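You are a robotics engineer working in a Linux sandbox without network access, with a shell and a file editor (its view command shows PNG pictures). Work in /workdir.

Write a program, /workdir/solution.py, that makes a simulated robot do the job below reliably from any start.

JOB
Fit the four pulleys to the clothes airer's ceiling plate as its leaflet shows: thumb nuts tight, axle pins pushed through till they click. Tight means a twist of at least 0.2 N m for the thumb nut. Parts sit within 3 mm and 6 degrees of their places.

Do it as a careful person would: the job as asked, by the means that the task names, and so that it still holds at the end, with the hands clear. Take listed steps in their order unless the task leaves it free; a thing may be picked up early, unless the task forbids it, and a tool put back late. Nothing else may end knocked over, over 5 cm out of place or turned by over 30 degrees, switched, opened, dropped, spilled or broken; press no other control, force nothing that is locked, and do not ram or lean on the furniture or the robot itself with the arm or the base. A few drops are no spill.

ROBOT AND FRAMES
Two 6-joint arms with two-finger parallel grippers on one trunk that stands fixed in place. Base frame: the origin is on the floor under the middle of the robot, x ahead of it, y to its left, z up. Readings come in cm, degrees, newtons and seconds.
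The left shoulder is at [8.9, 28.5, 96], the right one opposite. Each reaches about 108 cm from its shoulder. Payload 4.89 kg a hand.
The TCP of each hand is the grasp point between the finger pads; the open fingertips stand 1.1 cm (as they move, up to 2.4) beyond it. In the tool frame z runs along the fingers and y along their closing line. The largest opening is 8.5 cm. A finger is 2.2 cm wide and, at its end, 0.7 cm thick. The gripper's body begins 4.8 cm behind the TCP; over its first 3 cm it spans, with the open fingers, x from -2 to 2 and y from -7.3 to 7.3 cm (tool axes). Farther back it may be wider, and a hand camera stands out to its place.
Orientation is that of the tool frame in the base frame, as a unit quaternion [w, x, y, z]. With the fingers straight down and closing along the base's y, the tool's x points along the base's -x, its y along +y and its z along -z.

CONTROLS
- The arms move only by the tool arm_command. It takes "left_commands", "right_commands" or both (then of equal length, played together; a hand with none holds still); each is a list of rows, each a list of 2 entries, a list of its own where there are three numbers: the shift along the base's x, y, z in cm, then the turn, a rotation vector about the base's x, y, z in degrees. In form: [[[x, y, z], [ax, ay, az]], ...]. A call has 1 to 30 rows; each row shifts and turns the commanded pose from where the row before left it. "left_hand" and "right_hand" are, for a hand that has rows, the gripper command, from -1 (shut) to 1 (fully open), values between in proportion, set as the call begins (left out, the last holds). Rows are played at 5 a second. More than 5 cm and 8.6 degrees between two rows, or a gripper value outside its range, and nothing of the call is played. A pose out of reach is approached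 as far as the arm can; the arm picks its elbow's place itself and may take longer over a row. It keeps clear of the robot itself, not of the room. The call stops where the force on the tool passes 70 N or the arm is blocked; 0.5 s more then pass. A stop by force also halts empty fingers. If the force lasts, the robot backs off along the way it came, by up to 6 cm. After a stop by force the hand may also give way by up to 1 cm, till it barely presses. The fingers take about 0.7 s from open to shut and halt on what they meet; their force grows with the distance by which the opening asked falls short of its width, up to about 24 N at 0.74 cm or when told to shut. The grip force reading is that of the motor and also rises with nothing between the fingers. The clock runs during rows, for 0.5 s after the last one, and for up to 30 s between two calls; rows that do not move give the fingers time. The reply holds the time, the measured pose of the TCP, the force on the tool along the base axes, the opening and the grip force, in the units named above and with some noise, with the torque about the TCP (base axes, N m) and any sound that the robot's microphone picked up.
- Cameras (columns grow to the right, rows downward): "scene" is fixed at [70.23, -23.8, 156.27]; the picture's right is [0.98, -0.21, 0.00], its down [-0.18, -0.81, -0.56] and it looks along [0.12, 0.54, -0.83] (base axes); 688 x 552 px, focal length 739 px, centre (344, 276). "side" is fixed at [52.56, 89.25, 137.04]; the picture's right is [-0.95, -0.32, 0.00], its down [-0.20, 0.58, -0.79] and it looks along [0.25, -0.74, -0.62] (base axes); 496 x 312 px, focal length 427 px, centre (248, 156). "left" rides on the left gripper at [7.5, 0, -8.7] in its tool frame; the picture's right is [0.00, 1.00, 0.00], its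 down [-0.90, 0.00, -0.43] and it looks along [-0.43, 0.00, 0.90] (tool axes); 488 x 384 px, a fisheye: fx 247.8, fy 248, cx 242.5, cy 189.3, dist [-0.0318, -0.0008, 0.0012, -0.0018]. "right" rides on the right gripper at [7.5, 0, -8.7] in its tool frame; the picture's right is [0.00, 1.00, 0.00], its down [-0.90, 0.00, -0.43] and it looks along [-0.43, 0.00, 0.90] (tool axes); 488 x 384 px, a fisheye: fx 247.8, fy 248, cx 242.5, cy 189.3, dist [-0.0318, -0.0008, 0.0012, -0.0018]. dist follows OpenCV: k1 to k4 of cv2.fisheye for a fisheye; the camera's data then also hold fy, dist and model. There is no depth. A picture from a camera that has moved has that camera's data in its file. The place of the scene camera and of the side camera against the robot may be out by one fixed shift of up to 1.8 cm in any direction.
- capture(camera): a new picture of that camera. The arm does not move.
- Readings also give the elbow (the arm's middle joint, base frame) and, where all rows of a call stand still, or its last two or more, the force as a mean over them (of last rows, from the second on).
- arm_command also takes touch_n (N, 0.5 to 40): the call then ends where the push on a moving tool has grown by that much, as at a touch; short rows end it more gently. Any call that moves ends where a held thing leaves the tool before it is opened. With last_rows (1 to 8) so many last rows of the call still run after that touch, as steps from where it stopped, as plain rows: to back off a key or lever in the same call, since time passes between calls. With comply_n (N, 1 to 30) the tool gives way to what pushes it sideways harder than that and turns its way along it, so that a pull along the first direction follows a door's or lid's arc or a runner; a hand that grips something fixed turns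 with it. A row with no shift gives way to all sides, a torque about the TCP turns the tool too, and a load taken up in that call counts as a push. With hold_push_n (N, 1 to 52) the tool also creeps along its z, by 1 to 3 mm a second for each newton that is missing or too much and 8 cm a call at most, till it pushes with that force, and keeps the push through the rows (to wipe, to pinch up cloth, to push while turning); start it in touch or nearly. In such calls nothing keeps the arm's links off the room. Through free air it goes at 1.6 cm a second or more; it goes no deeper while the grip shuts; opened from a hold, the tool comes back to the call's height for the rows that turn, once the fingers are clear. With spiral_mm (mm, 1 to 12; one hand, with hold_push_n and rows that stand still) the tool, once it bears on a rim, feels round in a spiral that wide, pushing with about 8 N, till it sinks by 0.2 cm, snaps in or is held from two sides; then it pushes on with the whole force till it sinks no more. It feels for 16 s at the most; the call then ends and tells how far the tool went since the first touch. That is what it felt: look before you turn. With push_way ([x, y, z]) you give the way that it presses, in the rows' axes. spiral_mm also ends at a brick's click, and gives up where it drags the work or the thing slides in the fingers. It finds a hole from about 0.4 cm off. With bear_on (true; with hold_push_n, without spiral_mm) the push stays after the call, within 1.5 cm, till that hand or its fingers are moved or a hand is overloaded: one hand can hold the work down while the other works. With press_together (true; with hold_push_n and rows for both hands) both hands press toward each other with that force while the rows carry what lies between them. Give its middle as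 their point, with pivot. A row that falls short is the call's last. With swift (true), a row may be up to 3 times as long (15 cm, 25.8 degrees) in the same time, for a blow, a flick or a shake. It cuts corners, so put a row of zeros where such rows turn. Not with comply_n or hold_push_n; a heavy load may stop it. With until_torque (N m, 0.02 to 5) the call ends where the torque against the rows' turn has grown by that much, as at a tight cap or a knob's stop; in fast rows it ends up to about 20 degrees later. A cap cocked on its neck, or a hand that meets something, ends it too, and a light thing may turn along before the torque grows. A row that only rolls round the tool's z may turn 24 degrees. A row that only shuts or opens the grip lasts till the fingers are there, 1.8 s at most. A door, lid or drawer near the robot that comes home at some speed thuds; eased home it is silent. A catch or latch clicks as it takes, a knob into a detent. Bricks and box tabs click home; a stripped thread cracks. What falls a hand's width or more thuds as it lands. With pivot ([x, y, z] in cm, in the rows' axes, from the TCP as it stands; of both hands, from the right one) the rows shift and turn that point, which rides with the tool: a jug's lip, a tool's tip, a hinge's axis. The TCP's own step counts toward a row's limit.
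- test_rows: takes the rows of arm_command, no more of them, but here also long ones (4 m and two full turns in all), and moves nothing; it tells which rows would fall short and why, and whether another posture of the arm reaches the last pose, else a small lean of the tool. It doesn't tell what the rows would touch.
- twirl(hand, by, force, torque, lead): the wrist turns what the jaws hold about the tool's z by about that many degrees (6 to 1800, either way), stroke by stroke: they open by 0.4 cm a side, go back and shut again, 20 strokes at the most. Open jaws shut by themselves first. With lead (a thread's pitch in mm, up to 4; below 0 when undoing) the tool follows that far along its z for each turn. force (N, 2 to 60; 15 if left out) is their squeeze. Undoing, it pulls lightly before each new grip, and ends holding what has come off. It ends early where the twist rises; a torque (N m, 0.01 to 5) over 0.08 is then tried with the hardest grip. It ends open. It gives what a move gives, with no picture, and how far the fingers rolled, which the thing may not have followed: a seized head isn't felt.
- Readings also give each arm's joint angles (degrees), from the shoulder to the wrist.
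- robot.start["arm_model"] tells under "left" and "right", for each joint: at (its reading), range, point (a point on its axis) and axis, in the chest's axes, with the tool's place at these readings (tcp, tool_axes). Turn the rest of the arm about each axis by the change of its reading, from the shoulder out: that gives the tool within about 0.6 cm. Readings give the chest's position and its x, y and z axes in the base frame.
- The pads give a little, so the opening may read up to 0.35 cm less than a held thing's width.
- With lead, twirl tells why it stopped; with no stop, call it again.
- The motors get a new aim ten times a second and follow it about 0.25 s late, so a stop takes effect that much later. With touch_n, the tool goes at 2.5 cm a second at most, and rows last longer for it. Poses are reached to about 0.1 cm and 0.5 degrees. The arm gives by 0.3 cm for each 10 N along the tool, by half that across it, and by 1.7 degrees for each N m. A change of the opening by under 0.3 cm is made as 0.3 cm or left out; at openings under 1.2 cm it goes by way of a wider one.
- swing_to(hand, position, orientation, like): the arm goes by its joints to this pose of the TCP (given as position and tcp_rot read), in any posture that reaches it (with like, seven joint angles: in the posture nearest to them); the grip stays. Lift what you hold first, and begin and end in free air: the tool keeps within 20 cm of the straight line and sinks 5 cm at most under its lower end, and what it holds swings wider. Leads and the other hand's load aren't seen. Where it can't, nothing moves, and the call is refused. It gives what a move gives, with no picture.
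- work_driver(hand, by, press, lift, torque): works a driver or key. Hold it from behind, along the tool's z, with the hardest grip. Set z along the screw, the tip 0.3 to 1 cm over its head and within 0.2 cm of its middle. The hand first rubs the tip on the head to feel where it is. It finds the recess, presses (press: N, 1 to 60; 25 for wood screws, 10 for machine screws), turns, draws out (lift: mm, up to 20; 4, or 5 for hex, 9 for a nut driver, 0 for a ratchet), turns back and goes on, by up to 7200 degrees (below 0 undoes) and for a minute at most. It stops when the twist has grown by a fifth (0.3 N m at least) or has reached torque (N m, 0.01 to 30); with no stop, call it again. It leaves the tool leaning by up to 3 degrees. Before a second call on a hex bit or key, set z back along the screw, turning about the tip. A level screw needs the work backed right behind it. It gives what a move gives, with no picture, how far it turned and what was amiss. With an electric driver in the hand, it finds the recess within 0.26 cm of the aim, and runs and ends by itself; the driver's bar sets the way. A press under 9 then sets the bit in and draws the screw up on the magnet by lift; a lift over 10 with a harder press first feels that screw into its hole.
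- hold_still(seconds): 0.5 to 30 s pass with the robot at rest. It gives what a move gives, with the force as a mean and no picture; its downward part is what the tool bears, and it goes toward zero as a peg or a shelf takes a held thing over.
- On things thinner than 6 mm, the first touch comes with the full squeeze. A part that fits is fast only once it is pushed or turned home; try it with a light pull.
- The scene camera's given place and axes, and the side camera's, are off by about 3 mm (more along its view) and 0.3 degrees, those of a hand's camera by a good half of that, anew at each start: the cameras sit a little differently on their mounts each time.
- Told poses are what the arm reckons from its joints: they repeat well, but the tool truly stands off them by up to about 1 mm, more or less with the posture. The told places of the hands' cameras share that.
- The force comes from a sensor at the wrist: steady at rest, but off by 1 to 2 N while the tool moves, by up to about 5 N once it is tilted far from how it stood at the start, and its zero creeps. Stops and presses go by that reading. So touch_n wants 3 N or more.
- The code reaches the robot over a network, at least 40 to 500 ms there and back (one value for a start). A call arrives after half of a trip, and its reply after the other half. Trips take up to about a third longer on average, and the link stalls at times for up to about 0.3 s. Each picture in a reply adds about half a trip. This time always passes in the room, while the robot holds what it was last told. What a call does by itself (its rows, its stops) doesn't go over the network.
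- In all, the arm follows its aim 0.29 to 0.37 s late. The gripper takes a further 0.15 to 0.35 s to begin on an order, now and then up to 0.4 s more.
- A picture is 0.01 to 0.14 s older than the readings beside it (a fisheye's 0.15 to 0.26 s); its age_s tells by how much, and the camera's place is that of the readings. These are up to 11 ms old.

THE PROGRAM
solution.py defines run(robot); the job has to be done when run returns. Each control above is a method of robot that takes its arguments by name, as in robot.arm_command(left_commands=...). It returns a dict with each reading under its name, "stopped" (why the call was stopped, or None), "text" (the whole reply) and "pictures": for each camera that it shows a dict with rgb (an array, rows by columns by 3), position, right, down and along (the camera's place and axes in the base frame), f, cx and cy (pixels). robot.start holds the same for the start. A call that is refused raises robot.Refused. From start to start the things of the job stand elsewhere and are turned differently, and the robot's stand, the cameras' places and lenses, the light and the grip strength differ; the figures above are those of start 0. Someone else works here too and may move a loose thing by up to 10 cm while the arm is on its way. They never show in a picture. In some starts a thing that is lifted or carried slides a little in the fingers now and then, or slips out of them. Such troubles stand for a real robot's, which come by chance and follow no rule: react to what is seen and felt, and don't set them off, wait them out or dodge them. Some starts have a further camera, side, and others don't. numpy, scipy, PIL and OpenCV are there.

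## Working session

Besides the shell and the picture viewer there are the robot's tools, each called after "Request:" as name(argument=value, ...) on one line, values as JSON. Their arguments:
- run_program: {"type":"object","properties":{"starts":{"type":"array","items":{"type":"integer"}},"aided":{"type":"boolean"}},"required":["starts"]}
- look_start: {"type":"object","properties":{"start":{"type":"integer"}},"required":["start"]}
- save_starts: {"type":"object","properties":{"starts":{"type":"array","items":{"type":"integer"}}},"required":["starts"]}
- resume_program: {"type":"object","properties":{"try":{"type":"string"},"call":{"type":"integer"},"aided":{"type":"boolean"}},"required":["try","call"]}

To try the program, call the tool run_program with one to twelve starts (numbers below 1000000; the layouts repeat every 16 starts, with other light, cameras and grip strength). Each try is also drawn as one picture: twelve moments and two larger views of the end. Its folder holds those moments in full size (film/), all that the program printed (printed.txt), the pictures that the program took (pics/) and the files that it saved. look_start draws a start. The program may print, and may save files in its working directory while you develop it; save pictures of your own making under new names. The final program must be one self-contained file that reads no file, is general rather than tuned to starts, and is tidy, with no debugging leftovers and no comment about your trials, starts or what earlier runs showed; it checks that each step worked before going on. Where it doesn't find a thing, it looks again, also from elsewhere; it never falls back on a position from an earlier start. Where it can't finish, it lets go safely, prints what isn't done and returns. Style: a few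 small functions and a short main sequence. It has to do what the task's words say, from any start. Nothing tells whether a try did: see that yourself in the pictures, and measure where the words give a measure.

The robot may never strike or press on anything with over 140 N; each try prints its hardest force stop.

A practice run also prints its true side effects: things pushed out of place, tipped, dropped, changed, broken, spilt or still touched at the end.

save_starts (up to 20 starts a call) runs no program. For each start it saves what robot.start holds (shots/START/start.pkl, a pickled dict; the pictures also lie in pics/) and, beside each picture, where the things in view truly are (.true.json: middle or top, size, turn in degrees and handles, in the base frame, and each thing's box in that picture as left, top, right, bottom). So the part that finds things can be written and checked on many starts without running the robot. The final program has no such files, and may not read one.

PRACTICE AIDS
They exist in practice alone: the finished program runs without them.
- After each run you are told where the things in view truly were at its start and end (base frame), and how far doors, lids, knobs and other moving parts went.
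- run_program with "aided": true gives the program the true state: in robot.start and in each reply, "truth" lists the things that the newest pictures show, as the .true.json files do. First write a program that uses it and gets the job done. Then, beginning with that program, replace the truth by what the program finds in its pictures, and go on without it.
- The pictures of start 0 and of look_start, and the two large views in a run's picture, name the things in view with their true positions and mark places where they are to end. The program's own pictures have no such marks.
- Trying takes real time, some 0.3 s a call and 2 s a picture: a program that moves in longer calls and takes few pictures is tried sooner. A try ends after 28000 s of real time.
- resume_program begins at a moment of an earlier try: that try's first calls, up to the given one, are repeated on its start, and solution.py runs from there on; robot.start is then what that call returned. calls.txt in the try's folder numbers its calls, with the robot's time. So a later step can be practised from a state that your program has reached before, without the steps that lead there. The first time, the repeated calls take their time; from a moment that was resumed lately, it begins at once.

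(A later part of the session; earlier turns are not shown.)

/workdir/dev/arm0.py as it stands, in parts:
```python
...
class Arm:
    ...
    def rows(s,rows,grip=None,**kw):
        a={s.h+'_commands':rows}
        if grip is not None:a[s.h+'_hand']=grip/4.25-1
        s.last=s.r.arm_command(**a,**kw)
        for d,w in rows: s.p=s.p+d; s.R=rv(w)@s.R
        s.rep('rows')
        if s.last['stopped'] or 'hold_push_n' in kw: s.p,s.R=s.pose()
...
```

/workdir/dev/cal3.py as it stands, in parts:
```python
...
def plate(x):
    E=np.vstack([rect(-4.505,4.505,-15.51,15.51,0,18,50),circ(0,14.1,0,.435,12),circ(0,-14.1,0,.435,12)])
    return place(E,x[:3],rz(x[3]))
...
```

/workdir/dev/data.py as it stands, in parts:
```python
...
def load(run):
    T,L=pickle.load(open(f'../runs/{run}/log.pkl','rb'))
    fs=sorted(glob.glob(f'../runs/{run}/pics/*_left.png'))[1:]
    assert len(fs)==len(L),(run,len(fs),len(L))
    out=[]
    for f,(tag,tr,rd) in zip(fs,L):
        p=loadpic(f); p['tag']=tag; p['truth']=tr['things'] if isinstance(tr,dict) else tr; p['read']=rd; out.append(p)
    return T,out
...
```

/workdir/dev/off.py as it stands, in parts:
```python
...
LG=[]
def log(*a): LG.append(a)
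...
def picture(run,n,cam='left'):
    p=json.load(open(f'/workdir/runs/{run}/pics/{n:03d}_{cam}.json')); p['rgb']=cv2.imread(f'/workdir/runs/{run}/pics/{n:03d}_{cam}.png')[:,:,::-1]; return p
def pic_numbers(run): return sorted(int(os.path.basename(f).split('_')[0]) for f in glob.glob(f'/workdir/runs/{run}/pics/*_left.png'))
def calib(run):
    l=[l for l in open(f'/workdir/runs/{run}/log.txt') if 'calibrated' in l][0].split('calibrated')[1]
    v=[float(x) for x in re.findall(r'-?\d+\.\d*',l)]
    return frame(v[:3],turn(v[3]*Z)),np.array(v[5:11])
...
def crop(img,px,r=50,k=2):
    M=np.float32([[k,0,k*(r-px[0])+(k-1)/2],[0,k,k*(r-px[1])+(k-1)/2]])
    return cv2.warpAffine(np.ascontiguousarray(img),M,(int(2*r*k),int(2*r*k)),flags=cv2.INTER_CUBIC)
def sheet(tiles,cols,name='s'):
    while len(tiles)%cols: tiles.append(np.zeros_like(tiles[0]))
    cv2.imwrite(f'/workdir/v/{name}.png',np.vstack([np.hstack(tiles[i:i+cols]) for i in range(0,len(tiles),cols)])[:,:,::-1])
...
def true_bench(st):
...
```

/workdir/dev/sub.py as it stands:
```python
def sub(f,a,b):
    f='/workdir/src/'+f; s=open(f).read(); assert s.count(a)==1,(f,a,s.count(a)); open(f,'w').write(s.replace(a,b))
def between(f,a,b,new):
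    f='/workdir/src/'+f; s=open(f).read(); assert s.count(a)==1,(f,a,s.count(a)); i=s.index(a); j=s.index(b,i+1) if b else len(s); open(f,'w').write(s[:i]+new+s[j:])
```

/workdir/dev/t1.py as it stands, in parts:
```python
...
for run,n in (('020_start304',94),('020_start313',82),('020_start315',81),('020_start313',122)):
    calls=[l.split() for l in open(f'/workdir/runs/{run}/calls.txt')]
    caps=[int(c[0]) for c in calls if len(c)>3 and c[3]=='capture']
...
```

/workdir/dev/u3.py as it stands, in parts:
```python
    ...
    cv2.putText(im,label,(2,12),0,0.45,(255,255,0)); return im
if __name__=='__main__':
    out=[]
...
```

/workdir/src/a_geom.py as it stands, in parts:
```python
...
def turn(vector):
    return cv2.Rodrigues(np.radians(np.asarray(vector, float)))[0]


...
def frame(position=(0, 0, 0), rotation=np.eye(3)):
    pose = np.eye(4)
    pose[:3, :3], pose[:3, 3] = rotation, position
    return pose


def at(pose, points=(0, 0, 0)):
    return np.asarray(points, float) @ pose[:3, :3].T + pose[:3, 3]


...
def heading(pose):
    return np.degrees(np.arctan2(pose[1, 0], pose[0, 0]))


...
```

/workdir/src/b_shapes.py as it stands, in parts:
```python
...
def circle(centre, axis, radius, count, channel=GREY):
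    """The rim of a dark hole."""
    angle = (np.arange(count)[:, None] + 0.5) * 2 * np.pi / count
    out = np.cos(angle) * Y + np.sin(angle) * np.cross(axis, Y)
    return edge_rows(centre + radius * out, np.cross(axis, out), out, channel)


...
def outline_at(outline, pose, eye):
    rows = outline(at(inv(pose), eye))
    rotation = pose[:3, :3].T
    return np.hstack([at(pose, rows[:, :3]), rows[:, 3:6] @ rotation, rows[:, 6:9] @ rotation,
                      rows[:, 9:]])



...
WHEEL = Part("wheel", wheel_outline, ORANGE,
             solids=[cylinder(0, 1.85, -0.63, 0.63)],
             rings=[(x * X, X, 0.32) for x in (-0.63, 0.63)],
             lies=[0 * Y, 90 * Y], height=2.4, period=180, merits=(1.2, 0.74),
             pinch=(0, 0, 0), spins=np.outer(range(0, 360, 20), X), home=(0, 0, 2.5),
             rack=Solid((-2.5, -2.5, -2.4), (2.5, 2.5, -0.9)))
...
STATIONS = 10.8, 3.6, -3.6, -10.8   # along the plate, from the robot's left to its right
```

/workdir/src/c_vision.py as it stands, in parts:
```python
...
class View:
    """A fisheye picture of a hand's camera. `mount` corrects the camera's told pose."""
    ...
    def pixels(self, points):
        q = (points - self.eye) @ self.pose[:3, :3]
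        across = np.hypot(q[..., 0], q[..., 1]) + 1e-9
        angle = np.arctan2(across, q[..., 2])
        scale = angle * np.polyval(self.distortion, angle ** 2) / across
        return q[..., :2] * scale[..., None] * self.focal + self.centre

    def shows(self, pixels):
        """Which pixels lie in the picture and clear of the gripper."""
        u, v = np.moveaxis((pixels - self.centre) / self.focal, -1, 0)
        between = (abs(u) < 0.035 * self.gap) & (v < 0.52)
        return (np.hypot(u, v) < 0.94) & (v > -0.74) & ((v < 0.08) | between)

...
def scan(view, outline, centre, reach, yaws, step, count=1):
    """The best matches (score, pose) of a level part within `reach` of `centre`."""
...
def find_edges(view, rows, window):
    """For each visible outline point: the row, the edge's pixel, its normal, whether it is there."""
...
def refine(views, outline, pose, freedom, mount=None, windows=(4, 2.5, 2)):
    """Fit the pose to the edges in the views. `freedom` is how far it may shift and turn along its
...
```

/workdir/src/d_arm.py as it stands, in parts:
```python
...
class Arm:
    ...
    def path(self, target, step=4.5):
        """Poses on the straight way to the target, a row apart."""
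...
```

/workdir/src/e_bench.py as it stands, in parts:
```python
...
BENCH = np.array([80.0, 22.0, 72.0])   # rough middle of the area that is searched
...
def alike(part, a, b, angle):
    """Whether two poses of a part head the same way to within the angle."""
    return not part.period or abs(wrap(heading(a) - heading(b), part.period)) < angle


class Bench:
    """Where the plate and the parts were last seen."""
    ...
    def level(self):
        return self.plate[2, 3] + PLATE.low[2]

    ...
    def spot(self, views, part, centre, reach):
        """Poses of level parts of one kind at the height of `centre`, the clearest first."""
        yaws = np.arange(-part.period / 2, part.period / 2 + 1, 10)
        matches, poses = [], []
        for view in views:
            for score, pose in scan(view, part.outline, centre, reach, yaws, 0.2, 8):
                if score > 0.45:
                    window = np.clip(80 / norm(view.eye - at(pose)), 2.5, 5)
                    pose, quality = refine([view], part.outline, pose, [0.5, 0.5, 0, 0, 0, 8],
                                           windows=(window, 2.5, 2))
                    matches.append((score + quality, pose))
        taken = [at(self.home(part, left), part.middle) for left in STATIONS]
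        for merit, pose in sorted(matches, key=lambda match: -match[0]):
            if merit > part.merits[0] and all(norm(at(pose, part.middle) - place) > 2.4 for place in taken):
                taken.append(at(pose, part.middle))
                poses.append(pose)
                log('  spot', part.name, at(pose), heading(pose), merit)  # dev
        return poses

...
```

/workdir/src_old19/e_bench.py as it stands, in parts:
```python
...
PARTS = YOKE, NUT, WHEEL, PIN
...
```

```bash
cd /workdir/runs && sed -n '/STEP fit axle pin 1/,/STEP fit axle pin 4/p' 020_start309/log.txt | cut -c1-190 | grep -v " pin [0-9]\.\|squeeze\|TRUE\|hold\|width" | head -70; echo; grep "spot\|survey" 020_start315/log.txt | head -24;  sed -n '/STEP set wheel 4/,/STEP fit axle pin 1/p' 020_start315/log.txt | cut -c1-190; grep -h "survey" 020_*/log.txt | awk '{$1="";print}' | grep -v " 4$"
```

```text
 1156.2 # 556 STEP fit axle pin 1
 1158.6 # 558 plate [80.28 11.43 72.5 ] -177.86 0.88
 1175.5 # 567 plate [80.38 11.39 72.44] -177.85 1.00
 1180.5 # 570   spot axle pin [67.23 16.88 73.57] -2.09 1.68
 1185.0 # 572 take axle pin [66.93 16.89 75.4 ] 177.91 [ 0. -0.  0.] [ 0.03  0.03 -0.04] [ 0.3 -0.5  0.5]
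 1188.7 # 575 carry 0 0 0 0 0 0 0 1 1 1 1 1 1 1 2 3 3 3 3 3 3 3 3 2 2 2
 1195.3 # 577 held axle pin [0.14 0.04 0.  ] 0.62
 1217.8 # 594 plate [80.32 11.43 72.45] -177.79 1.00
 1233.5 # 601    HEARD : snap
 1239.1 # 605 STEP fit axle pin 2
 1241.0 # 607 plate [80.33 11.39 72.41] -177.84 0.95
 1251.1 # 611   spot axle pin [70.48 31.06 73.57] -92.65 1.46
 1254.8 # 613   spot axle pin [68.1  31.76 73.57] -1.40 1.61
 1254.8 # 613 SETBACK fit axle pin 2 the axle pin is out of reach
 1254.8 # 613 STEP fit axle pin 2
 1268.3 # 619   spot axle pin [67.52 21.86 73.57] -1.96 1.45
 1268.3 # 619 move left [67.52 21.86 73.57] [0. 0. 1.] to [75.56 30.   72.76] [0. 0. 1.] 92.16 [ 0. -0.  0.]
 1273.7 # 621 take axle pin [67.22 21.87 75.4 ] -1.96 [ 0. -0.  0.] [0.03 0.   0.09] [0.4 0.2 0.8]
 1277.1 # 624 carry 0 0 0 0 0 1 1 1 1 1 0 0 0
 1291.6 # 631 plate [80.29 11.41 72.5 ] -177.78 0.96
 1308.4 # 640 plate [80.39 11.33 72.42] -177.83 0.96
 1311.7 # 643   spot axle pin [75.56 30.02 72.76] 91.38 1.64
 1318.8 # 647 take axle pin [75.56 29.72 74.59] -88.62 [ 0. -0.  0.] [-0.02 -0.07  0.05] [ 0.1 -0.3  0.3]
 1322.2 # 650 carry 0 0 0 1 2 3 4 4 4 4 3 2 2 2 2
 1326.3 # 652 held axle pin [0.05 0.01 0.  ] 0.75
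 1348.8 # 669 plate [80.34 11.37 72.44] -177.80 0.94
 1361.7 # 674    HEARD : snap
 1366.8 # 678 STEP fit axle pin 3
 1376.4 # 682 plate [80.1  11.44 72.48] -177.17 0.85
 1394.8 # 692 plate [80.23 11.39 72.44] -177.18 0.92
 1399.5 # 695   spot axle pin [67.77 26.87 73.57] -2.83 1.70
 1406.5 # 699 take axle pin [67.47 26.89 75.4 ] -2.83 [ 0. -0.  0.] [ 0.05 -0.04  0.08] [-0.2 -0.5  0.2]
 1410.0 # 702 carry 0 0 0 0 0 0 0 1 1 1 1 1 2 2 3 3 3 3 3 3 2 2 2 2 2
 1416.1 # 704 held axle pin [0.19 0.04 0.  ] 0.78
 1441.3 # 723 plate [80.15 11.44 72.41] -177.22 0.89
 1454.4 # 728    HEARD : snap
 1459.8 # 732 STEP fit axle pin 4

   26.6 #  17   spot yoke [85.03 11.27 72.03] 0.50 1.86
   26.6 #  17   spot yoke [85.5  23.93 72.03] 6.02 1.84
   26.6 #  17   spot yoke [86.22 42.05 72.03] 19.88 1.82
   26.6 #  17   spot yoke [85.07 31.49 72.03] 0.18 1.75
   26.6 #  17 survey yoke 4
   26.6 #  17   spot thumb nut [64.17 11.64 72.73] 27.22 1.85
   26.6 #  17   spot thumb nut [88.71  5.14 72.73] -22.43 1.80
   26.6 #  17   spot thumb nut [69.06  5.85 72.73] -28.03 1.80
   26.6 #  17   spot thumb nut [60.58  6.47 72.73] -27.35 1.75
   26.6 #  17 survey thumb nut 4
   26.6 #  17   spot wheel [77.49 49.02 74.43] -9.14 1.68
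   26.6 #  17   spot wheel [67.75 50.7  74.43] -7.80 1.66
   26.6 #  17   spot wheel [72.55 49.59 74.43] -14.96 1.66
   39.4 #  25   spot wheel [77.44 48.99 74.43] -15.01 1.72
   39.4 #  25   spot wheel [67.75 50.7  74.43] -7.80 1.66
   39.4 #  25   spot wheel [72.55 49.59 74.43] -14.96 1.66
   39.4 #  25 survey wheel 3
   39.4 #  25   spot axle pin [63.23 22.73 73.53] -4.23 1.84
   39.4 #  25   spot axle pin [62.87 17.83 73.53] -4.88 1.78
   39.4 #  25   spot axle pin [64.   32.68 73.53] -1.95 1.74
   39.4 #  25   spot axle pin [63.62 27.71 73.53] -2.93 1.72
   39.4 #  25   spot axle pin [88.33 42.5  73.53] 125.97 1.60
   39.4 #  25   spot axle pin [59.69 -7.62 73.53] 47.94 1.47
   39.4 #  25   spot axle pin [87.81 21.85 73.53] 91.01 1.46
  940.4 # 484 STEP set wheel 4
  959.4 # 500 SETBACK set wheel 4 no loose wheel is to be found
  959.4 # 500 STEP set wheel 4
  983.6 # 518   spot wheel [62.8  50.76 74.43] 11.32 1.24
  989.7 # 520   spot wheel [62.76 51.66 74.43] -8.34 1.80
  991.7 # 522   spot wheel [62.7  51.58 74.43] -8.52 1.61
  996.1 # 524 take wheel [62.7  51.58 76.13] -8.52 [ 0. -0.  0.] [ 0.02  0.01 -0.01] [0.3 0.2 0.3]
  998.4 # 525   width 3.72 3.69
  998.4 # 526    TRUE gripped wheel [-0.1  -0.01 -0.03] yaw -0.48 tilt 90 [72.5, 76.3]
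 1000.2 # 527 carry 0 0 0 0 0 0 0 0 0 0 0 0 0 0 0 1 1 1 0 0
 1005.1 # 529 plate [77.51 27.29 72.54] 0.82 0.79
 1005.1 # 529 held wheel [0.01 0.09 0.  ] 0.89
 1005.1 # 529    TRUE held wheel [-0.02  0.09 -0.08] yaw -0.23 tilt 90 [77.1, 80.9]
 1012.9 # 533   lower [ 0.02 -0.04  0.08] [ 0.  -0.2  0.6] True
 1016.1 # 536 plate [77.51 27.27 72.49] 1.13 0.86
 1016.1 # 536 placed wheel [-0.06 -0.03  0.  ] 0.95
 1016.1 # 536    TRUE placed wheel [-0.18 -0.12 -0.03] yaw -0.13 tilt 90 [73.0, 76.8]
 1016.1 # 536 STEP fit axle pin 1
 # 25 survey wheel 3
```

```bash
cd /workdir/dev && cat > t2.py <<'EOF'
from off import *
run='020_start315'; plate,mount=calib(run); nums=pic_numbers(run); tiles=[]
w=np.array([62.6,51.5,74.43])
for n in nums[1:5]+nums[9:13]:
    p=picture(run,n); v=View(p,8.5,mount); px=v.pixels(w)
    sc,pose=scan(v,WHEEL.outline,w,2,np.arange(-90,91,10),0.2,1)[0]
    pose,q=refine([v],WHEEL.outline,pose,[0.5,0.5,0,0,0,8],windows=(3,2.5,2))
    print(n,v.eye,px,v.shows(px),round(sc,2),round(q,2),at(pose),heading(pose))
    tiles.append(crop(p['rgb'],px,40,3))
sheet(tiles,4)
EOF
python t2.py
```

```text
3 [ 64.52  36.05 104.53] [363.04  73.89] True 0.84 1.0 [62.71 51.46 74.43] -12.38224200789278
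6 [78.52 30.03 98.37] [432.12 -56.5 ] False 0.0 0.0 [60.6  49.5  74.43] -90.0
8 [77.98 12.79 96.66] [486.01 -48.11] False 0.0 0.0 [60.6  49.5  74.43] -90.0
11 [ 67.79  14.06 102.87] [473.74  72.64] False 0.0 0.0 [60.6  49.5  74.43] -90.0
24 [ 60.95  10.6  100.57] [484.54  50.1 ] False 0.0 0.0 [60.6  49.5  74.43] -90.0
26 [58.45 26.1  98.59] [439.55 136.95] True 0.84 0.96 [62.78 51.7  74.43] -18.041740022766845
29 [77.23 40.18 97.21] [360.26 -71.55] False 0.0 0.0 [60.6  49.5  74.43] -90.0
31 [72.56 19.87 94.35] [501.73  21.26] False 0.0 0.0 [60.6  49.5  74.43] -90.0
```

View /workdir/v/s.png

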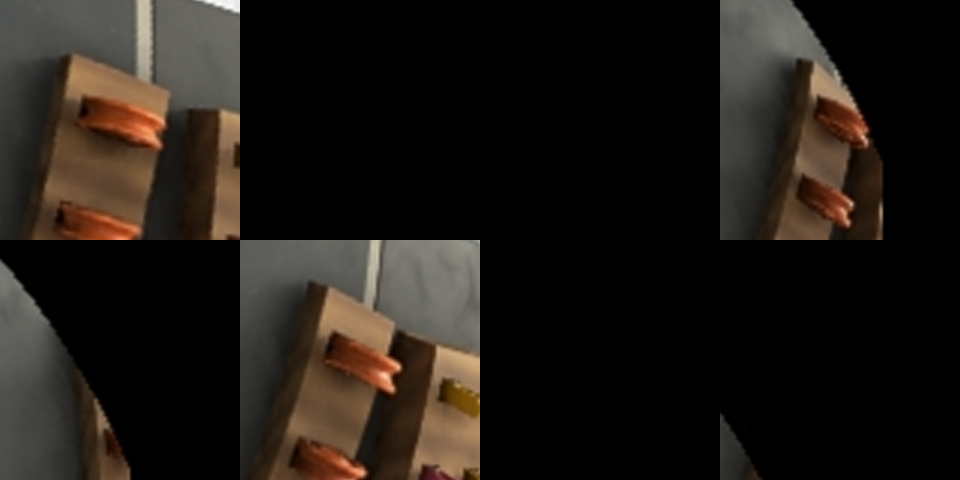

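```bash
cd /workdir/dev && cat > t2.py <<'EOF'
from off import *
run='020_start315'; plate,mount=calib(run); nums=pic_numbers(run); tiles=[]
for n in (3,26):
    p=picture(run,n); v=View(p,8.5,mount)
    for sc,pose in scan(v,WHEEL.outline,np.array([80,22,74.43]),36,np.arange(-90,91,10),0.2,8):
        pose2,q=refine([v],WHEEL.outline,pose,[0.5,0.5,0,0,0,8],windows=(3,2.5,2))
        print(n,round(sc,2),at(pose),heading(pose),round(q,2),at(pose2),heading(pose2))
EOF
python t2.py
```

```text
3 0.8 [62.6  51.4  74.43] 10.0 0.39 [62.36 52.15 74.43] 13.19677640559893
3 0.75 [67.6  50.6  74.43] 0.0 0.78 [67.76 50.75 74.43] -8.00867324069591
3 0.72 [77.6  49.   74.43] 0.0 0.96 [77.49 49.02 74.43] -9.138548364884825
3 0.72 [72.6  49.8  74.43] 0.0 0.65 [72.64 49.91 74.43] -10.045772273655682
3 0.43 [62.8  49.2  74.43] 0.0 0.62 [62.52 50.31 74.43] -5.59033670707018
3 0.31 [88.8  24.8  74.43] -40.0 0.52 [88.89 24.77 74.43] -38.89881826362771
3 0.31 [77.2  14.2  74.43] -40.0 0.35 [77.21 14.09 74.43] -47.63669280716726
3 0.31 [76.2  47.2  74.43] -90.0 0.22 [76.21 48.13 74.43] -93.64261613371328
26 0.49 [67.6  50.4  74.43] -20.0 0.96 [67.75 50.59 74.43] -15.346461886527244
26 0.45 [63.   51.6  74.43] -29.999999999999996 0.96 [62.78 51.69 74.43] -18.053528261046406
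26 0.37 [62.6  49.4  74.43] -10.0 0.78 [62.64 50.81 74.43] -5.396181581062756
26 0.33 [72.2  50.2  74.43] -29.999999999999996 0.69 [72.25 50.43 74.43] -24.67164209078848
26 0.32 [76.4  23.6  74.43] 0.0 0.0 [76.4  23.6  74.43] 0.0
26 0.31 [76.2  30.6  74.43] 29.999999999999996 0.35 [76.16 30.68 74.43] 36.076457848622475
26 0.3 [69.    6.2  74.43] -29.999999999999996 0.35 [69.05  6.18 74.43] -44.39287739553595
26 0.3 [64.4  11.8  74.43] -29.999999999999996 0.0 [64.4  11.8  74.43] -29.999999999999996
```

```bash
cd /workdir/dev && python - <<'EOF'
from sub import *
sub('e_bench.py','''                if score > 0.45:
                    window''','''                if score > 0.35:
                    score, pose = scan(view, part.outline, at(pose), 1, yaws, 0.2)[0]
                    window''')
EOF
cat > t3.py <<'EOF'
from off import *
from dataclasses import replace
runs=sorted(glob.glob('/workdir/runs/020_*'))+sorted(glob.glob('/workdir/runs/019_*'))
res={p.name:([],[]) for p in PARTS}
for r in runs[int(sys.argv[1])::2]:
    run=os.path.basename(r); st=int(run.split('start')[1]); 
    try: plate,mount=calib(run)
    except Exception: continue
    nums=pic_numbers(run); views=[View(picture(run,n),8.5,mount) for n in nums[1:5]]
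    T=true_bench(st); b=Bench(); b.plate=plate; t0=time.time()
    for part in PARTS:
        m=part.merits; part.merits=(0.9,0); LG.clear()
        poses=b.spot(views,part,np.r_[BENCH[:2],b.level()+part.height],36); part.merits=m
        found=set()
        for pose,l in zip(poses,LG):
            d=[norm(at(pose,part.middle)-at(t,part.middle)) for t in T.loose[part]]
            ok=min(d)<0.8 and alike(part,pose,T.loose[part][int(np.argmin(d))],12)
            res[part.name][0 if ok else 1].append((round(float(l[-1]),2),st)+(() if ok else (tuple(at(pose)[:2].round().tolist()),)))
            if ok: found.add(int(np.argmin(d)))
        if len(found)<4: print(run,part.name,'found',len(found))
    print(run,round(time.time()-t0),end='; ')
print()
for k,(a,b_) in res.items(): print(k,'true',sorted(a)[:6],'\n   false',sorted(b_)[::-1][:8])
EOF
(python t3.py 0 > /tmp/a0.txt & python t3.py 1 > /tmp/a1.txt; wait); cat /tmp/a0.txt /tmp/a1.txt
```

```text
020_start304 10; 020_start306 10; 020_start309 11; 020_start313 11; 020_start315 9; 020_start318 10; 019_start224 10; 019_start226 10; 019_start228 10; 019_start230 9; 019_start232 9; 019_start234 thumb nut found 3
019_start234 8; 
yoke true [(1.58, 234), (1.71, 224), (1.72, 234), (1.74, 313), (1.75, 228), (1.76, 315)] 
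   false [(1.4, 315, (89.0, 29.0)), (1.31, 304, (96.0, 29.0)), (1.29, 232, (86.0, 35.0)), (1.29, 224, (96.0, 29.0)), (1.07, 315, (95.0, 45.0)), (1.07, 228, (93.0, 25.0)), (1.07, 226, (95.0, 24.0)), (1.06, 228, (93.0, 16.0))]
thumb nut true [(1.67, 313), (1.69, 228), (1.73, 313), (1.75, 234), (1.75, 304), (1.75, 313)] 
   false [(1.18, 226, (88.0, 54.0)), (1.17, 232, (86.0, 57.0)), (1.15, 309, (88.0, 54.0)), (1.15, 228, (68.0, 50.0)), (1.14, 232, (82.0, 54.0)), (1.14, 232, (77.0, 55.0)), (1.13, 306, (78.0, 50.0)), (1.13, 306, (73.0, 55.0))]
wheel true [(1.61, 234), (1.65, 318), (1.68, 313), (1.7, 315), (1.7, 318), (1.78, 234)] 
   false [(1.26, 309, (59.0, 24.0)), (1.26, 230, (59.0, 27.0)), (1.19, 306, (59.0, 24.0)), (1.09, 318, (68.0, 44.0)), (0.97, 306, (78.0, 55.0))]
axle pin true [(1.65, 313), (1.68, 313), (1.7, 315), (1.71, 313), (1.74, 315), (1.75, 234)] 
   false [(1.69, 224, (93.0, 31.0)), (1.64, 304, (95.0, 17.0)), (1.56, 306, (97.0, 5.0)), (1.55, 318, (86.0, 33.0)), (1.55, 226, (97.0, 5.0)), (1.53, 234, (115.0, 13.0)), (1.52, 234, (84.0, 20.0)), (1.49, 224, (95.0, 17.0))]
020_start305 10; 020_start307 11; 020_start310 10; 020_start314 thumb nut found 3
020_start314 11; 020_start317 10; 020_start319 10; 019_start225 10; 019_start227 10; 019_start229 10; 019_start231 9; 019_start233 9; 019_start235 wheel found 3
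019_start235 8; 
yoke true [(1.69, 314), (1.74, 235), (1.77, 235), (1.78, 314), (1.79, 310), (1.79, 314)] 
   false [(1.39, 231, (93.0, 29.0)), (1.34, 235, (89.0, 29.0)), (1.14, 305, (95.0, 22.0)), (1.12, 310, (69.0, 26.0)), (1.11, 307, (99.0, -3.0)), (1.09, 225, (96.0, 21.0)), (1.08, 307, (74.0, 29.0)), (1.06, 227, (74.0, 29.0))]
thumb nut true [(1.71, 229), (1.72, 305), (1.72, 307), (1.72, 317), (1.73, 305), (1.73, 307)] 
   false [(1.2, 229, (92.0, 57.0)), (1.2, 229, (78.0, 54.0)), (1.19, 317, (78.0, 50.0)), (1.18, 317, (92.0, 57.0)), (1.17, 307, (82.0, 52.0)), (1.14, 229, (68.0, 50.0)), (1.14, 225, (87.0, 58.0)), (1.13, 307, (74.0, 50.0))]
wheel true [(1.44, 319), (1.66, 225), (1.68, 307), (1.69, 225), (1.69, 319), (1.72, 310)] 
   false [(1.53, 307, (63.0, 9.0)), (1.39, 235, (67.0, 52.0)), (1.31, 310, (59.0, 27.0)), (1.31, 307, (60.0, 23.0)), (1.27, 231, (59.0, 28.0)), (1.26, 227, (60.0, 24.0)), (1.21, 225, (59.0, 24.0)), (1.19, 317, (59.0, 23.0))]
axle pin true [(1.64, 233), (1.69, 307), (1.7, 233), (1.7, 235), (1.72, 233), (1.72, 319)] 
   false [(1.64, 307, (100.0, 14.0)), (1.63, 231, (90.0, 41.0)), (1.62, 305, (91.0, 18.0)), (1.6, 305, (91.0, 27.0)), (1.6, 225, (91.0, 18.0)), (1.59, 314, (115.0, 12.0)), (1.58, 307, (97.0, 2.0)), (1.57, 317, (92.0, 21.0))]
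```

```bash
cd /workdir/dev && cat > t4.py <<'EOF'
from off import *
import collections
def plate_views(run):
    calls=[l.split() for l in open(f'/workdir/runs/{run}/calls.txt')]
    caps=[int(c[0]) for c in calls if len(c)>3 and c[3]=='capture']; nums=pic_numbers(run); step=''; L=open(f'/workdir/runs/{run}/log.txt').readlines()
    for i,l in enumerate(L):
        if 'STEP' in l: step=l.split('STEP ')[1].strip()
        if ' plate [' in l:
            n=int(l.split('#')[1].split()[0]); v=[float(x) for x in re.findall(r'-?\d+\.\d*',l.split('plate')[1])]
            nxt=L[i+1].split('#')[1].split()[1]; tr=L[i+2] if nxt in('held','placed') else ''
            yield step,nxt,n,picture(run,nums[caps.index(n)+len(nums)-len(caps)]),v,tr
if __name__=='__main__':
  R=collections.defaultdict(list)
  for r in sorted(glob.glob('/workdir/runs/020_*')):
    run=os.path.basename(r); plate,mount=calib(run); prev=plate
    for step,nxt,n,p,v,tr in plate_views(run):
        logged=frame([v[0],v[1],plate[2,3]],turn(v[3]*Z))
        num=[int(x) for x in step.split() if x.isdigit()]; st=STATIONS[num[0]-1]*np.sign(plate[1,1]); S=[-2.25,st,0]
        view=View(p,0,mount); pose,q=refine([view],plate_outline,logged,[0.5,0.5,0,0,0,2])
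        d=at(inv(logged)@pose,S)-S
        t=[float(x) for x in re.findall(r'-?\d+\.\d*',tr.split('[')[1])][:2] if 'TRUE placed' in tr else [np.nan]*2
        R[re.sub(r' \d.*','',step),nxt].append([*d[:2],q,v[2]-plate[2,3],v[4],*t,int(run[-3:]),num[0]])
  for k,V in R.items():
    V=np.array(V); print(k,len(V),'d mean',V[:,:2].mean(0),'sd',V[:,:2].std(0),'q min',np.sort(V[:,2])[:3],'was',np.sort(V[:,4])[:3],'dz',V[:,3].mean().round(2),V[:,3].std().round(2))
    if k[1]=='placed':
        V=V[abs(V[:,5])<.4]; print('    true err old',V[:,5:7].mean(0),V[:,5:7].std(0),'new',(V[:,5:7]-V[:,:2]).mean(0),(V[:,5:7]-V[:,:2]).std(0))
  pickle.dump(dict(R),open('/tmp/t4.pkl','wb'))
EOF
python t4.py
```

```text
('set yoke', 'held') 51 d mean [ 0.01 -0.02] sd [0.05 0.05] q min [0.   0.76 0.78] was [0.72 0.73 0.73] dz 0.03 0.15
('set yoke', 'placed') 49 d mean [ 0.01 -0.01] sd [0.02 0.03] q min [0.78 0.82 0.83] was [0.8  0.83 0.83] dz 0.03 0.04
    true err old [-0.01  0.  ] [0.1 0.1] new [-0.01  0.01] [0.1  0.09]
('screw thumb nut', 'held') 48 d mean [-0.01 -0.  ] sd [0.04 0.02] q min [0.   0.77 0.8 ] was [0.78 0.8  0.82] dz 0.02 0.09
('screw thumb nut', 'placed') 48 d mean [0. 0.] sd [0.03 0.01] q min [0.   0.19 0.25] was [0.74 0.84 0.89] dz 0.03 0.05
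    true err old [-0.04 -0.  ] [0.1  0.08] new [-0.04 -0.  ] [0.11 0.08]
('screw thumb nut', 'pinch') 48 d mean [-0. -0.] sd [0.02 0.01] q min [0.89 0.92 0.92] was [0.9  0.91 0.91] dz 0.01 0.03
('tighten thumb nut', 'hold') 16 d mean [0. 0.] sd [0.01 0.  ] q min [0.95 0.95 0.97] was [0.88 0.94 0.95] dz 0.0 0.01
('tighten thumb nut', 'pinch') 52 d mean [ 0.   -0.19] sd [0.01 0.49] q min [0.82 0.82 0.93] was [0.84 0.88 0.93] dz -0.01 0.02
('set wheel', 'held') 53 d mean [ 0.01 -0.  ] sd [0.03 0.02] q min [0.74 0.74 0.74] was [0.67 0.67 0.68] dz 0.03 0.09
('set wheel', 'placed') 48 d mean [0.01 0.  ] sd [0.01 0.01] q min [0.71 0.73 0.73] was [0.76 0.77 0.77] dz 0.05 0.05
    true err old [-0.01  0.  ] [0.11 0.1 ] new [-0.02  0.  ] [0.11 0.09]
('fit axle pin', 'hold') 52 d mean [-0.  0.] sd [0.01 0.  ] q min [0.83 0.86 0.88] was [0.83 0.83 0.84] dz 0.01 0.02
('fit axle pin', 'spot') 45 d mean [ 0.01 -0.  ] sd [0.01 0.02] q min [0.86 0.87 0.87] was [0.82 0.84 0.84] dz 0.02 0.03
('fit axle pin', 'squeeze') 69 d mean [ 0.01 -0.01] sd [0.01 0.03] q min [0.78 0.79 0.8 ] was [0.81 0.81 0.82] dz 0.02 0.03
```

```bash
cd /workdir/dev && cat > t5.py <<'EOF'
from t4 import *
R=pickle.load(open('/tmp/t4.pkl','rb')); want=[]
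for k,V in R.items():
    for v in V:
        if v[2]<0.5 or abs(v[1])>0.3: print(k,np.array(v)); want.append((k,int(v[-2]),int(v[-1])))
tiles=[]
for k,st,i in want[:2]+want[2::3][:4]:
    run=f'020_start{st}'; plate,mount=calib(run)
    for step,nxt,n,p,v,tr in plate_views(run):
        if step.startswith(k[0]) and nxt==k[1] and str(i) in step:
            logged=frame([v[0],v[1],plate[2,3]],turn(v[3]*Z)); view=View(p,0,mount); pose,q=refine([view],plate_outline,logged,[0.5,0.5,0,0,0,2])
            if q>0.5 and norm(at(pose)-at(logged))<.3: continue
            im=np.ascontiguousarray(p['rgb']); rows,px,nm,found=find_edges(view,outline_at(plate_outline,pose,view.eye),2.5)
            for a,b,f in zip(view.pixels(rows[:,:3]),px,found): cv2.circle(im,tuple(int(x*16) for x in a),20,(0,255,0) if f and norm(a-b)<.9 else (255,0,0),-1,cv2.LINE_AA,4)
            cv2.putText(im,f'{st} {step} {nxt} {q:.2f}',(2,12),0,0.45,(255,255,0)); tiles.append(im); break
sheet(tiles,3)
EOF
python t5.py
```

```text
('set yoke', 'held') [  0.     0.     0.    -0.06   0.82    nan    nan 309.     3.  ]
('screw thumb nut', 'held') [  0.    -0.     0.     0.04   0.84    nan    nan 309.     3.  ]
('screw thumb nut', 'placed') [ -0.13   0.01   0.19  -0.02   0.96   0.05   0.08 309.     1.  ]
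('screw thumb nut', 'placed') [ -0.02  -0.01   0.25  -0.01   0.93   0.07   0.04 309.     2.  ]
('screw thumb nut', 'placed') [  0.     0.     0.     0.03   0.84   0.08   0.08 309.     3.  ]
('tighten thumb nut', 'pinch') [ -0.    -1.22   1.    -0.03   1.      nan    nan 304.     3.  ]
('tighten thumb nut', 'pinch') [ -0.    -1.45   1.    -0.05   1.      nan    nan 304.     3.  ]
('tighten thumb nut', 'pinch') [ -0.    -1.61   1.    -0.05   1.      nan    nan 304.     4.  ]
('tighten thumb nut', 'pinch') [ -0.01  -1.73   1.    -0.05   1.      nan    nan 306.     3.  ]
('tighten thumb nut', 'pinch') [ -0.    -1.23   1.    -0.04   1.      nan    nan 307.     3.  ]
('tighten thumb nut', 'pinch') [  0.01  -1.34   1.    -0.04   1.      nan    nan 315.     3.  ]
('tighten thumb nut', 'pinch') [  0.    -1.32   1.    -0.04   1.      nan    nan 315.     4.  ]
```

View /workdir/v/s.png

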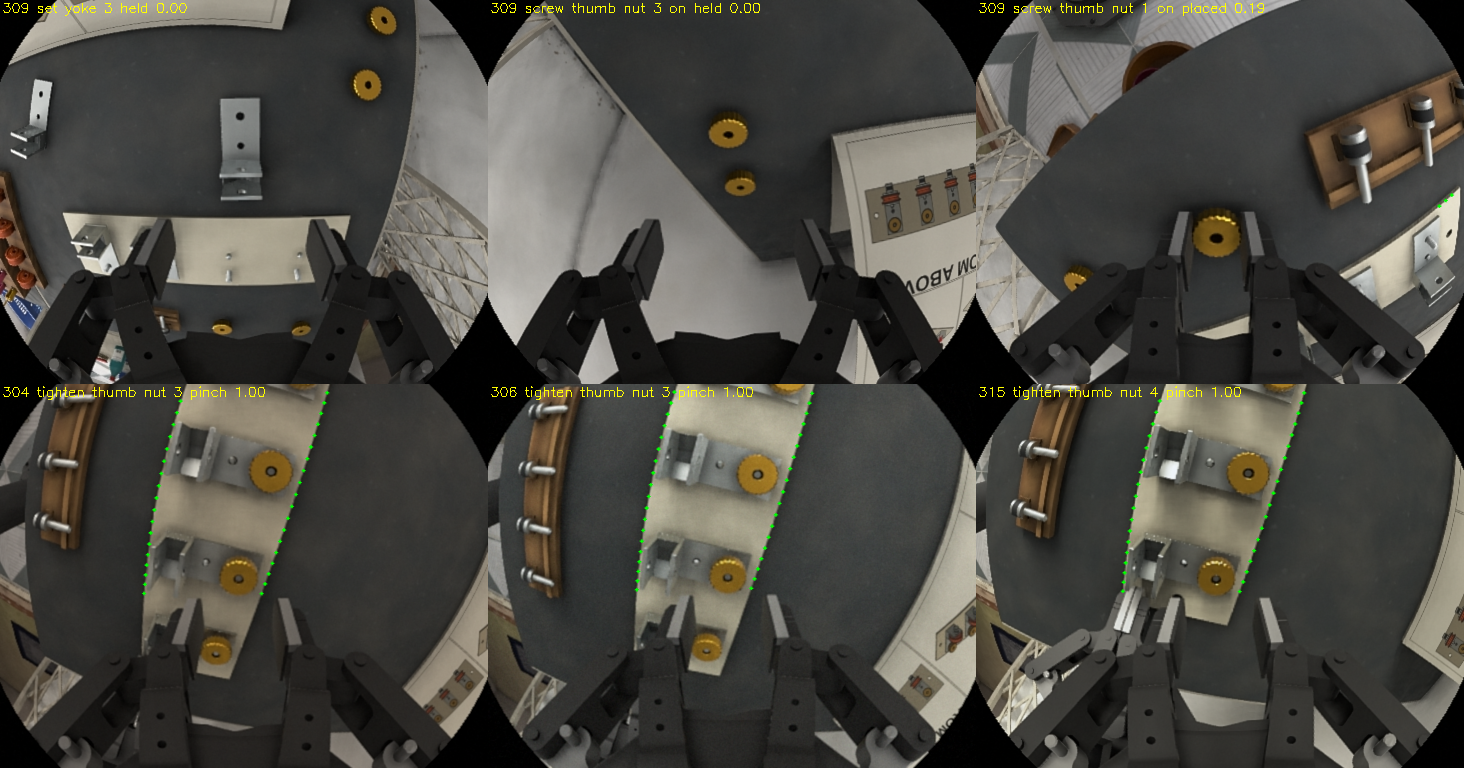

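```bash
cd /workdir/runs && python - <<'EOF'
import re,glob
for f in sorted(glob.glob('020_*/log.txt')):
    cur=[];step=''
    for l in list(open(f))+['STEP x']:
        if 'STEP' in l:
            if len(cur)>2: print(f[9:12],step,' | '.join(cur))
            cur=[];step=l.split('STEP ')[1].strip()
        if '  lower' in l:
            v=[float(x) for x in re.findall(r'-?\d+\.\d*',l.split('lower')[1])]; cur.append('%.2f %.0f,%.0f,%.0f'%(v[2],v[3],v[4],v[5]))
        if '  spiral' in l: cur.append('SPIRAL')
EOF
```

```text
304 set yoke 4 1.48 1,-0,2 | 1.46 -1,0,4 | 1.43 -1,0,5 | 1.41 -1,0,6 | 1.41 -1,-0,5 | SPIRAL | 0.17 -0,0,2 | 0.16 0,0,4 | 0.16 -1,0,6 | 0.16 -1,1,6
304 screw thumb nut 2 on 0.41 -0,-1,0 | 0.18 -0,-1,1 | 0.00 -1,-1,2
304 screw thumb nut 3 on 0.45 -0,0,1 | 0.23 -1,0,-0 | 0.01 -1,1,0
304 set wheel 4 1.06 -0,0,-1 | 0.85 3,0,1 | 0.63 1,-0,0 | 0.32 0,-1,0 | 0.10 -1,-0,0
305 screw thumb nut 4 on 0.50 -1,0,1 | 0.28 -1,-0,0 | 0.09 -0,-0,0
305 set wheel 4 2.26 -1,0,1 | 2.26 1,1,4 | 2.26 -2,1,6 | 2.26 -0,-1,6 | 2.26 1,1,6 | SPIRAL | -0.42 -1,-0,1
306 set yoke 1 0.47 -1,-0,1 | 0.34 -0,0,0 | 0.05 0,0,-0
306 set yoke 4 0.44 0,-0,-0 | 0.21 -0,0,0 | -0.00 -0,-0,1
306 screw thumb nut 1 on 0.42 -0,-0,2 | 0.32 -0,-1,0 | -0.05 -0,0,-2
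306 screw thumb nut 2 on 0.47 -1,0,0 | 0.46 -2,0,4 | 0.01 -1,0,-3
306 set wheel 1 2.67 -0,-0,-0 | 2.49 2,-0,-0 | 2.19 0,-0,0 | 1.96 0,-0,-0 | 1.68 0,-0,0 | 1.46 0,-0,0 | 1.19 0,0,-0 | 1.00 -0,-0,0 | 0.71 -0,0,0
306 set wheel 1 0.37 0,-0,2 | 0.36 -1,1,5 | 0.35 -1,0,4 | 0.35 -0,1,7 | 0.35 0,-1,6 | SPIRAL | 0.40 -5,-3,9 | 0.38 -2,-4,6 | 0.37 -0,-2,5 | 0.35 -1,-0,5
306 set wheel 3 0.14 0,0,2 | 0.13 -0,1,4 | 0.10 -1,1,4
306 set wheel 4 2.69 3,0,0 | 2.61 2,-0,1 | 2.34 2,-0,1 | 2.14 0,-0,0 | 1.87 0,0,0 | 1.64 0,-0,0 | 1.44 0,0,0 | 1.16 0,0,0 | 0.95 0,0,-0
307 screw thumb nut 1 on 0.47 -0,-0,1 | 0.47 -2,-0,4 | 0.01 -1,-1,-2
307 screw thumb nut 2 on 0.46 -1,-1,1 | 0.46 -2,-0,4 | 0.44 -1,-0,4 | -0.00 -1,-0,-2
307 screw thumb nut 3 on 0.46 -0,-1,0 | 0.48 -1,-0,3 | -0.01 2,-1,-6
307 set wheel 2 2.69 -0,-0,1 | 2.69 -1,0,4 | 2.38 -0,0,0 | 2.17 -0,0,0 | 1.95 -1,0,0 | 1.76 -0,0,1 | 1.54 0,-0,0 | 1.26 0,0,0 | 1.07 0,0,0
307 set wheel 3 0.13 1,-1,0 | 0.13 -0,-1,3 | 0.09 -1,-1,5
309 screw thumb nut 1 on 0.59 0,0,1 | 0.59 -1,0,4 | 0.59 -2,0,6 | 0.59 2,-1,5 | 0.59 1,1,6 | SPIRAL | -0.18 0,0,1
310 screw thumb nut 2 on 0.47 -1,0,2 | 0.24 -0,-0,-0 | -0.01 -1,0,-0
310 screw thumb nut 3 on 0.44 -1,-0,1 | 0.29 -0,-0,0 | 0.09 -0,-0,0
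310 screw thumb nut 4 on 0.46 -1,-0,0 | 0.44 -2,-0,3 | 0.14 -0,2,-0 | 0.01 -1,1,2
310 set wheel 3 0.93 1,-1,-0 | 0.65 2,-0,0 | 0.43 0,-0,-0 | 0.17 0,-0,-0 | 0.03 0,-0,2
313 set yoke 3 1.42 -1,-0,2 | 1.29 0,0,0 | 1.05 -0,-0,0 | 0.80 0,-0,0 | 0.57 -0,-0,0 | 0.34 -1,-0,0 | 0.10 -0,-0,0
313 set yoke 4 1.49 -0,-0,1 | 1.47 -2,0,5 | 1.46 1,1,4 | 1.46 -2,0,7 | 1.46 1,0,4 | 1.46 -2,1,7 | 1.45 -1,-1,6 | 1.44 1,-0,4 | 1.44 -2,1,7
313 screw thumb nut 4 on 0.46 -0,-0,0 | 0.44 -1,0,4 | 0.21 0,0,-0 | -0.02 -1,0,2
314 screw thumb nut 2 on 0.42 0,1,-0 | 0.22 -0,1,0 | 0.00 -1,1,1
315 set yoke 4 1.46 0,0,1 | 1.44 -2,0,4 | 1.44 -1,0,4 | 1.36 1,-1,4 | 1.35 -2,-0,4 | 1.22 -0,1,4 | 1.06 -1,-1,4 | 1.03 0,1,4 | 0.93 -1,-1,5
315 set yoke 4 0.50 -1,-0,1 | 0.26 -0,0,-0 | 0.01 -0,-0,0
315 screw thumb nut 1 on 0.36 0,-0,-0 | 0.17 -0,-1,0 | -0.03 -1,-1,2
315 screw thumb nut 2 on 0.41 -0,0,-0 | 0.20 -0,0,-0 | -0.01 -2,-0,2
315 screw thumb nut 3 on 0.44 -0,0,0 | 0.23 -0,0,1 | 0.01 -0,-0,0
315 screw thumb nut 4 on 0.45 0,1,-1 | 0.16 -0,0,-0 | -0.03 -1,1,1
317 screw thumb nut 3 on 0.44 -1,-0,0 | 0.44 -1,0,4 | 0.17 0,0,-0 | -0.02 -0,0,1
317 screw thumb nut 4 on 0.45 -0,0,1 | 0.44 -1,0,4 | 0.21 -0,-1,-1 | -0.05 -1,-0,2
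317 set wheel 3 1.49 0,-1,-0 | 1.39 2,-1,0 | 1.08 0,-0,0 | 0.85 0,-0,0 | 0.65 -0,-0,0 | 0.38 -0,0,0 | 0.17 -1,0,0 | 0.12 -1,0,3
317 set wheel 4 2.68 1,-1,-0 | 2.52 2,-0,1 | 2.25 1,-0,-0 | 2.01 1,-0,0 | 1.77 1,-0,-0 | 1.57 0,-0,-0 | 1.31 0,-0,-0 | 1.08 0,0,-0 | 0.77 0,-0,0
318 set yoke 4 1.50 0,0,1 | 1.48 -2,0,5 | 1.48 -2,-0,5 | 1.46 1,0,5 | 1.46 0,0,5 | SPIRAL | 0.00 0,-1,2
318 screw thumb nut 3 on 0.44 -0,1,1 | 0.43 -1,0,3 | 0.16 -1,0,-0 | -0.03 -1,-0,2
318 set wheel 1 0.28 -0,0,2 | 0.28 -0,0,3 | 0.27 2,-2,5 | 0.25 -0,-0,7 | 0.23 -0,0,6 | SPIRAL | 0.22 -2,3,7 | 0.22 -1,1,6 | 0.22 -1,0,6 | 0.22 2,0,5
319 set yoke 3 1.37 -1,-0,2 | 1.27 0,1,1 | 1.09 1,0,1 | 0.82 0,0,1 | 0.60 0,-0,0 | 0.49 -1,1,1 | 0.22 -0,-0,1 | -0.01 0,0,2
319 set yoke 4 0.45 -0,1,1 | 0.27 0,1,0 | 0.06 -1,1,0
319 screw thumb nut 1 on 0.46 -1,-1,1 | 0.44 -2,-0,4 | 0.21 -0,-0,0 | -0.01 -1,0,-1
319 set wheel 2 0.13 -0,0,1 | 0.12 1,1,4 | 0.11 -1,0,5
319 set wheel 3 0.16 0,0,1 | 0.15 -0,1,5 | 0.14 -1,1,5 | 0.13 1,2,6 | 0.07 1,0,4
```

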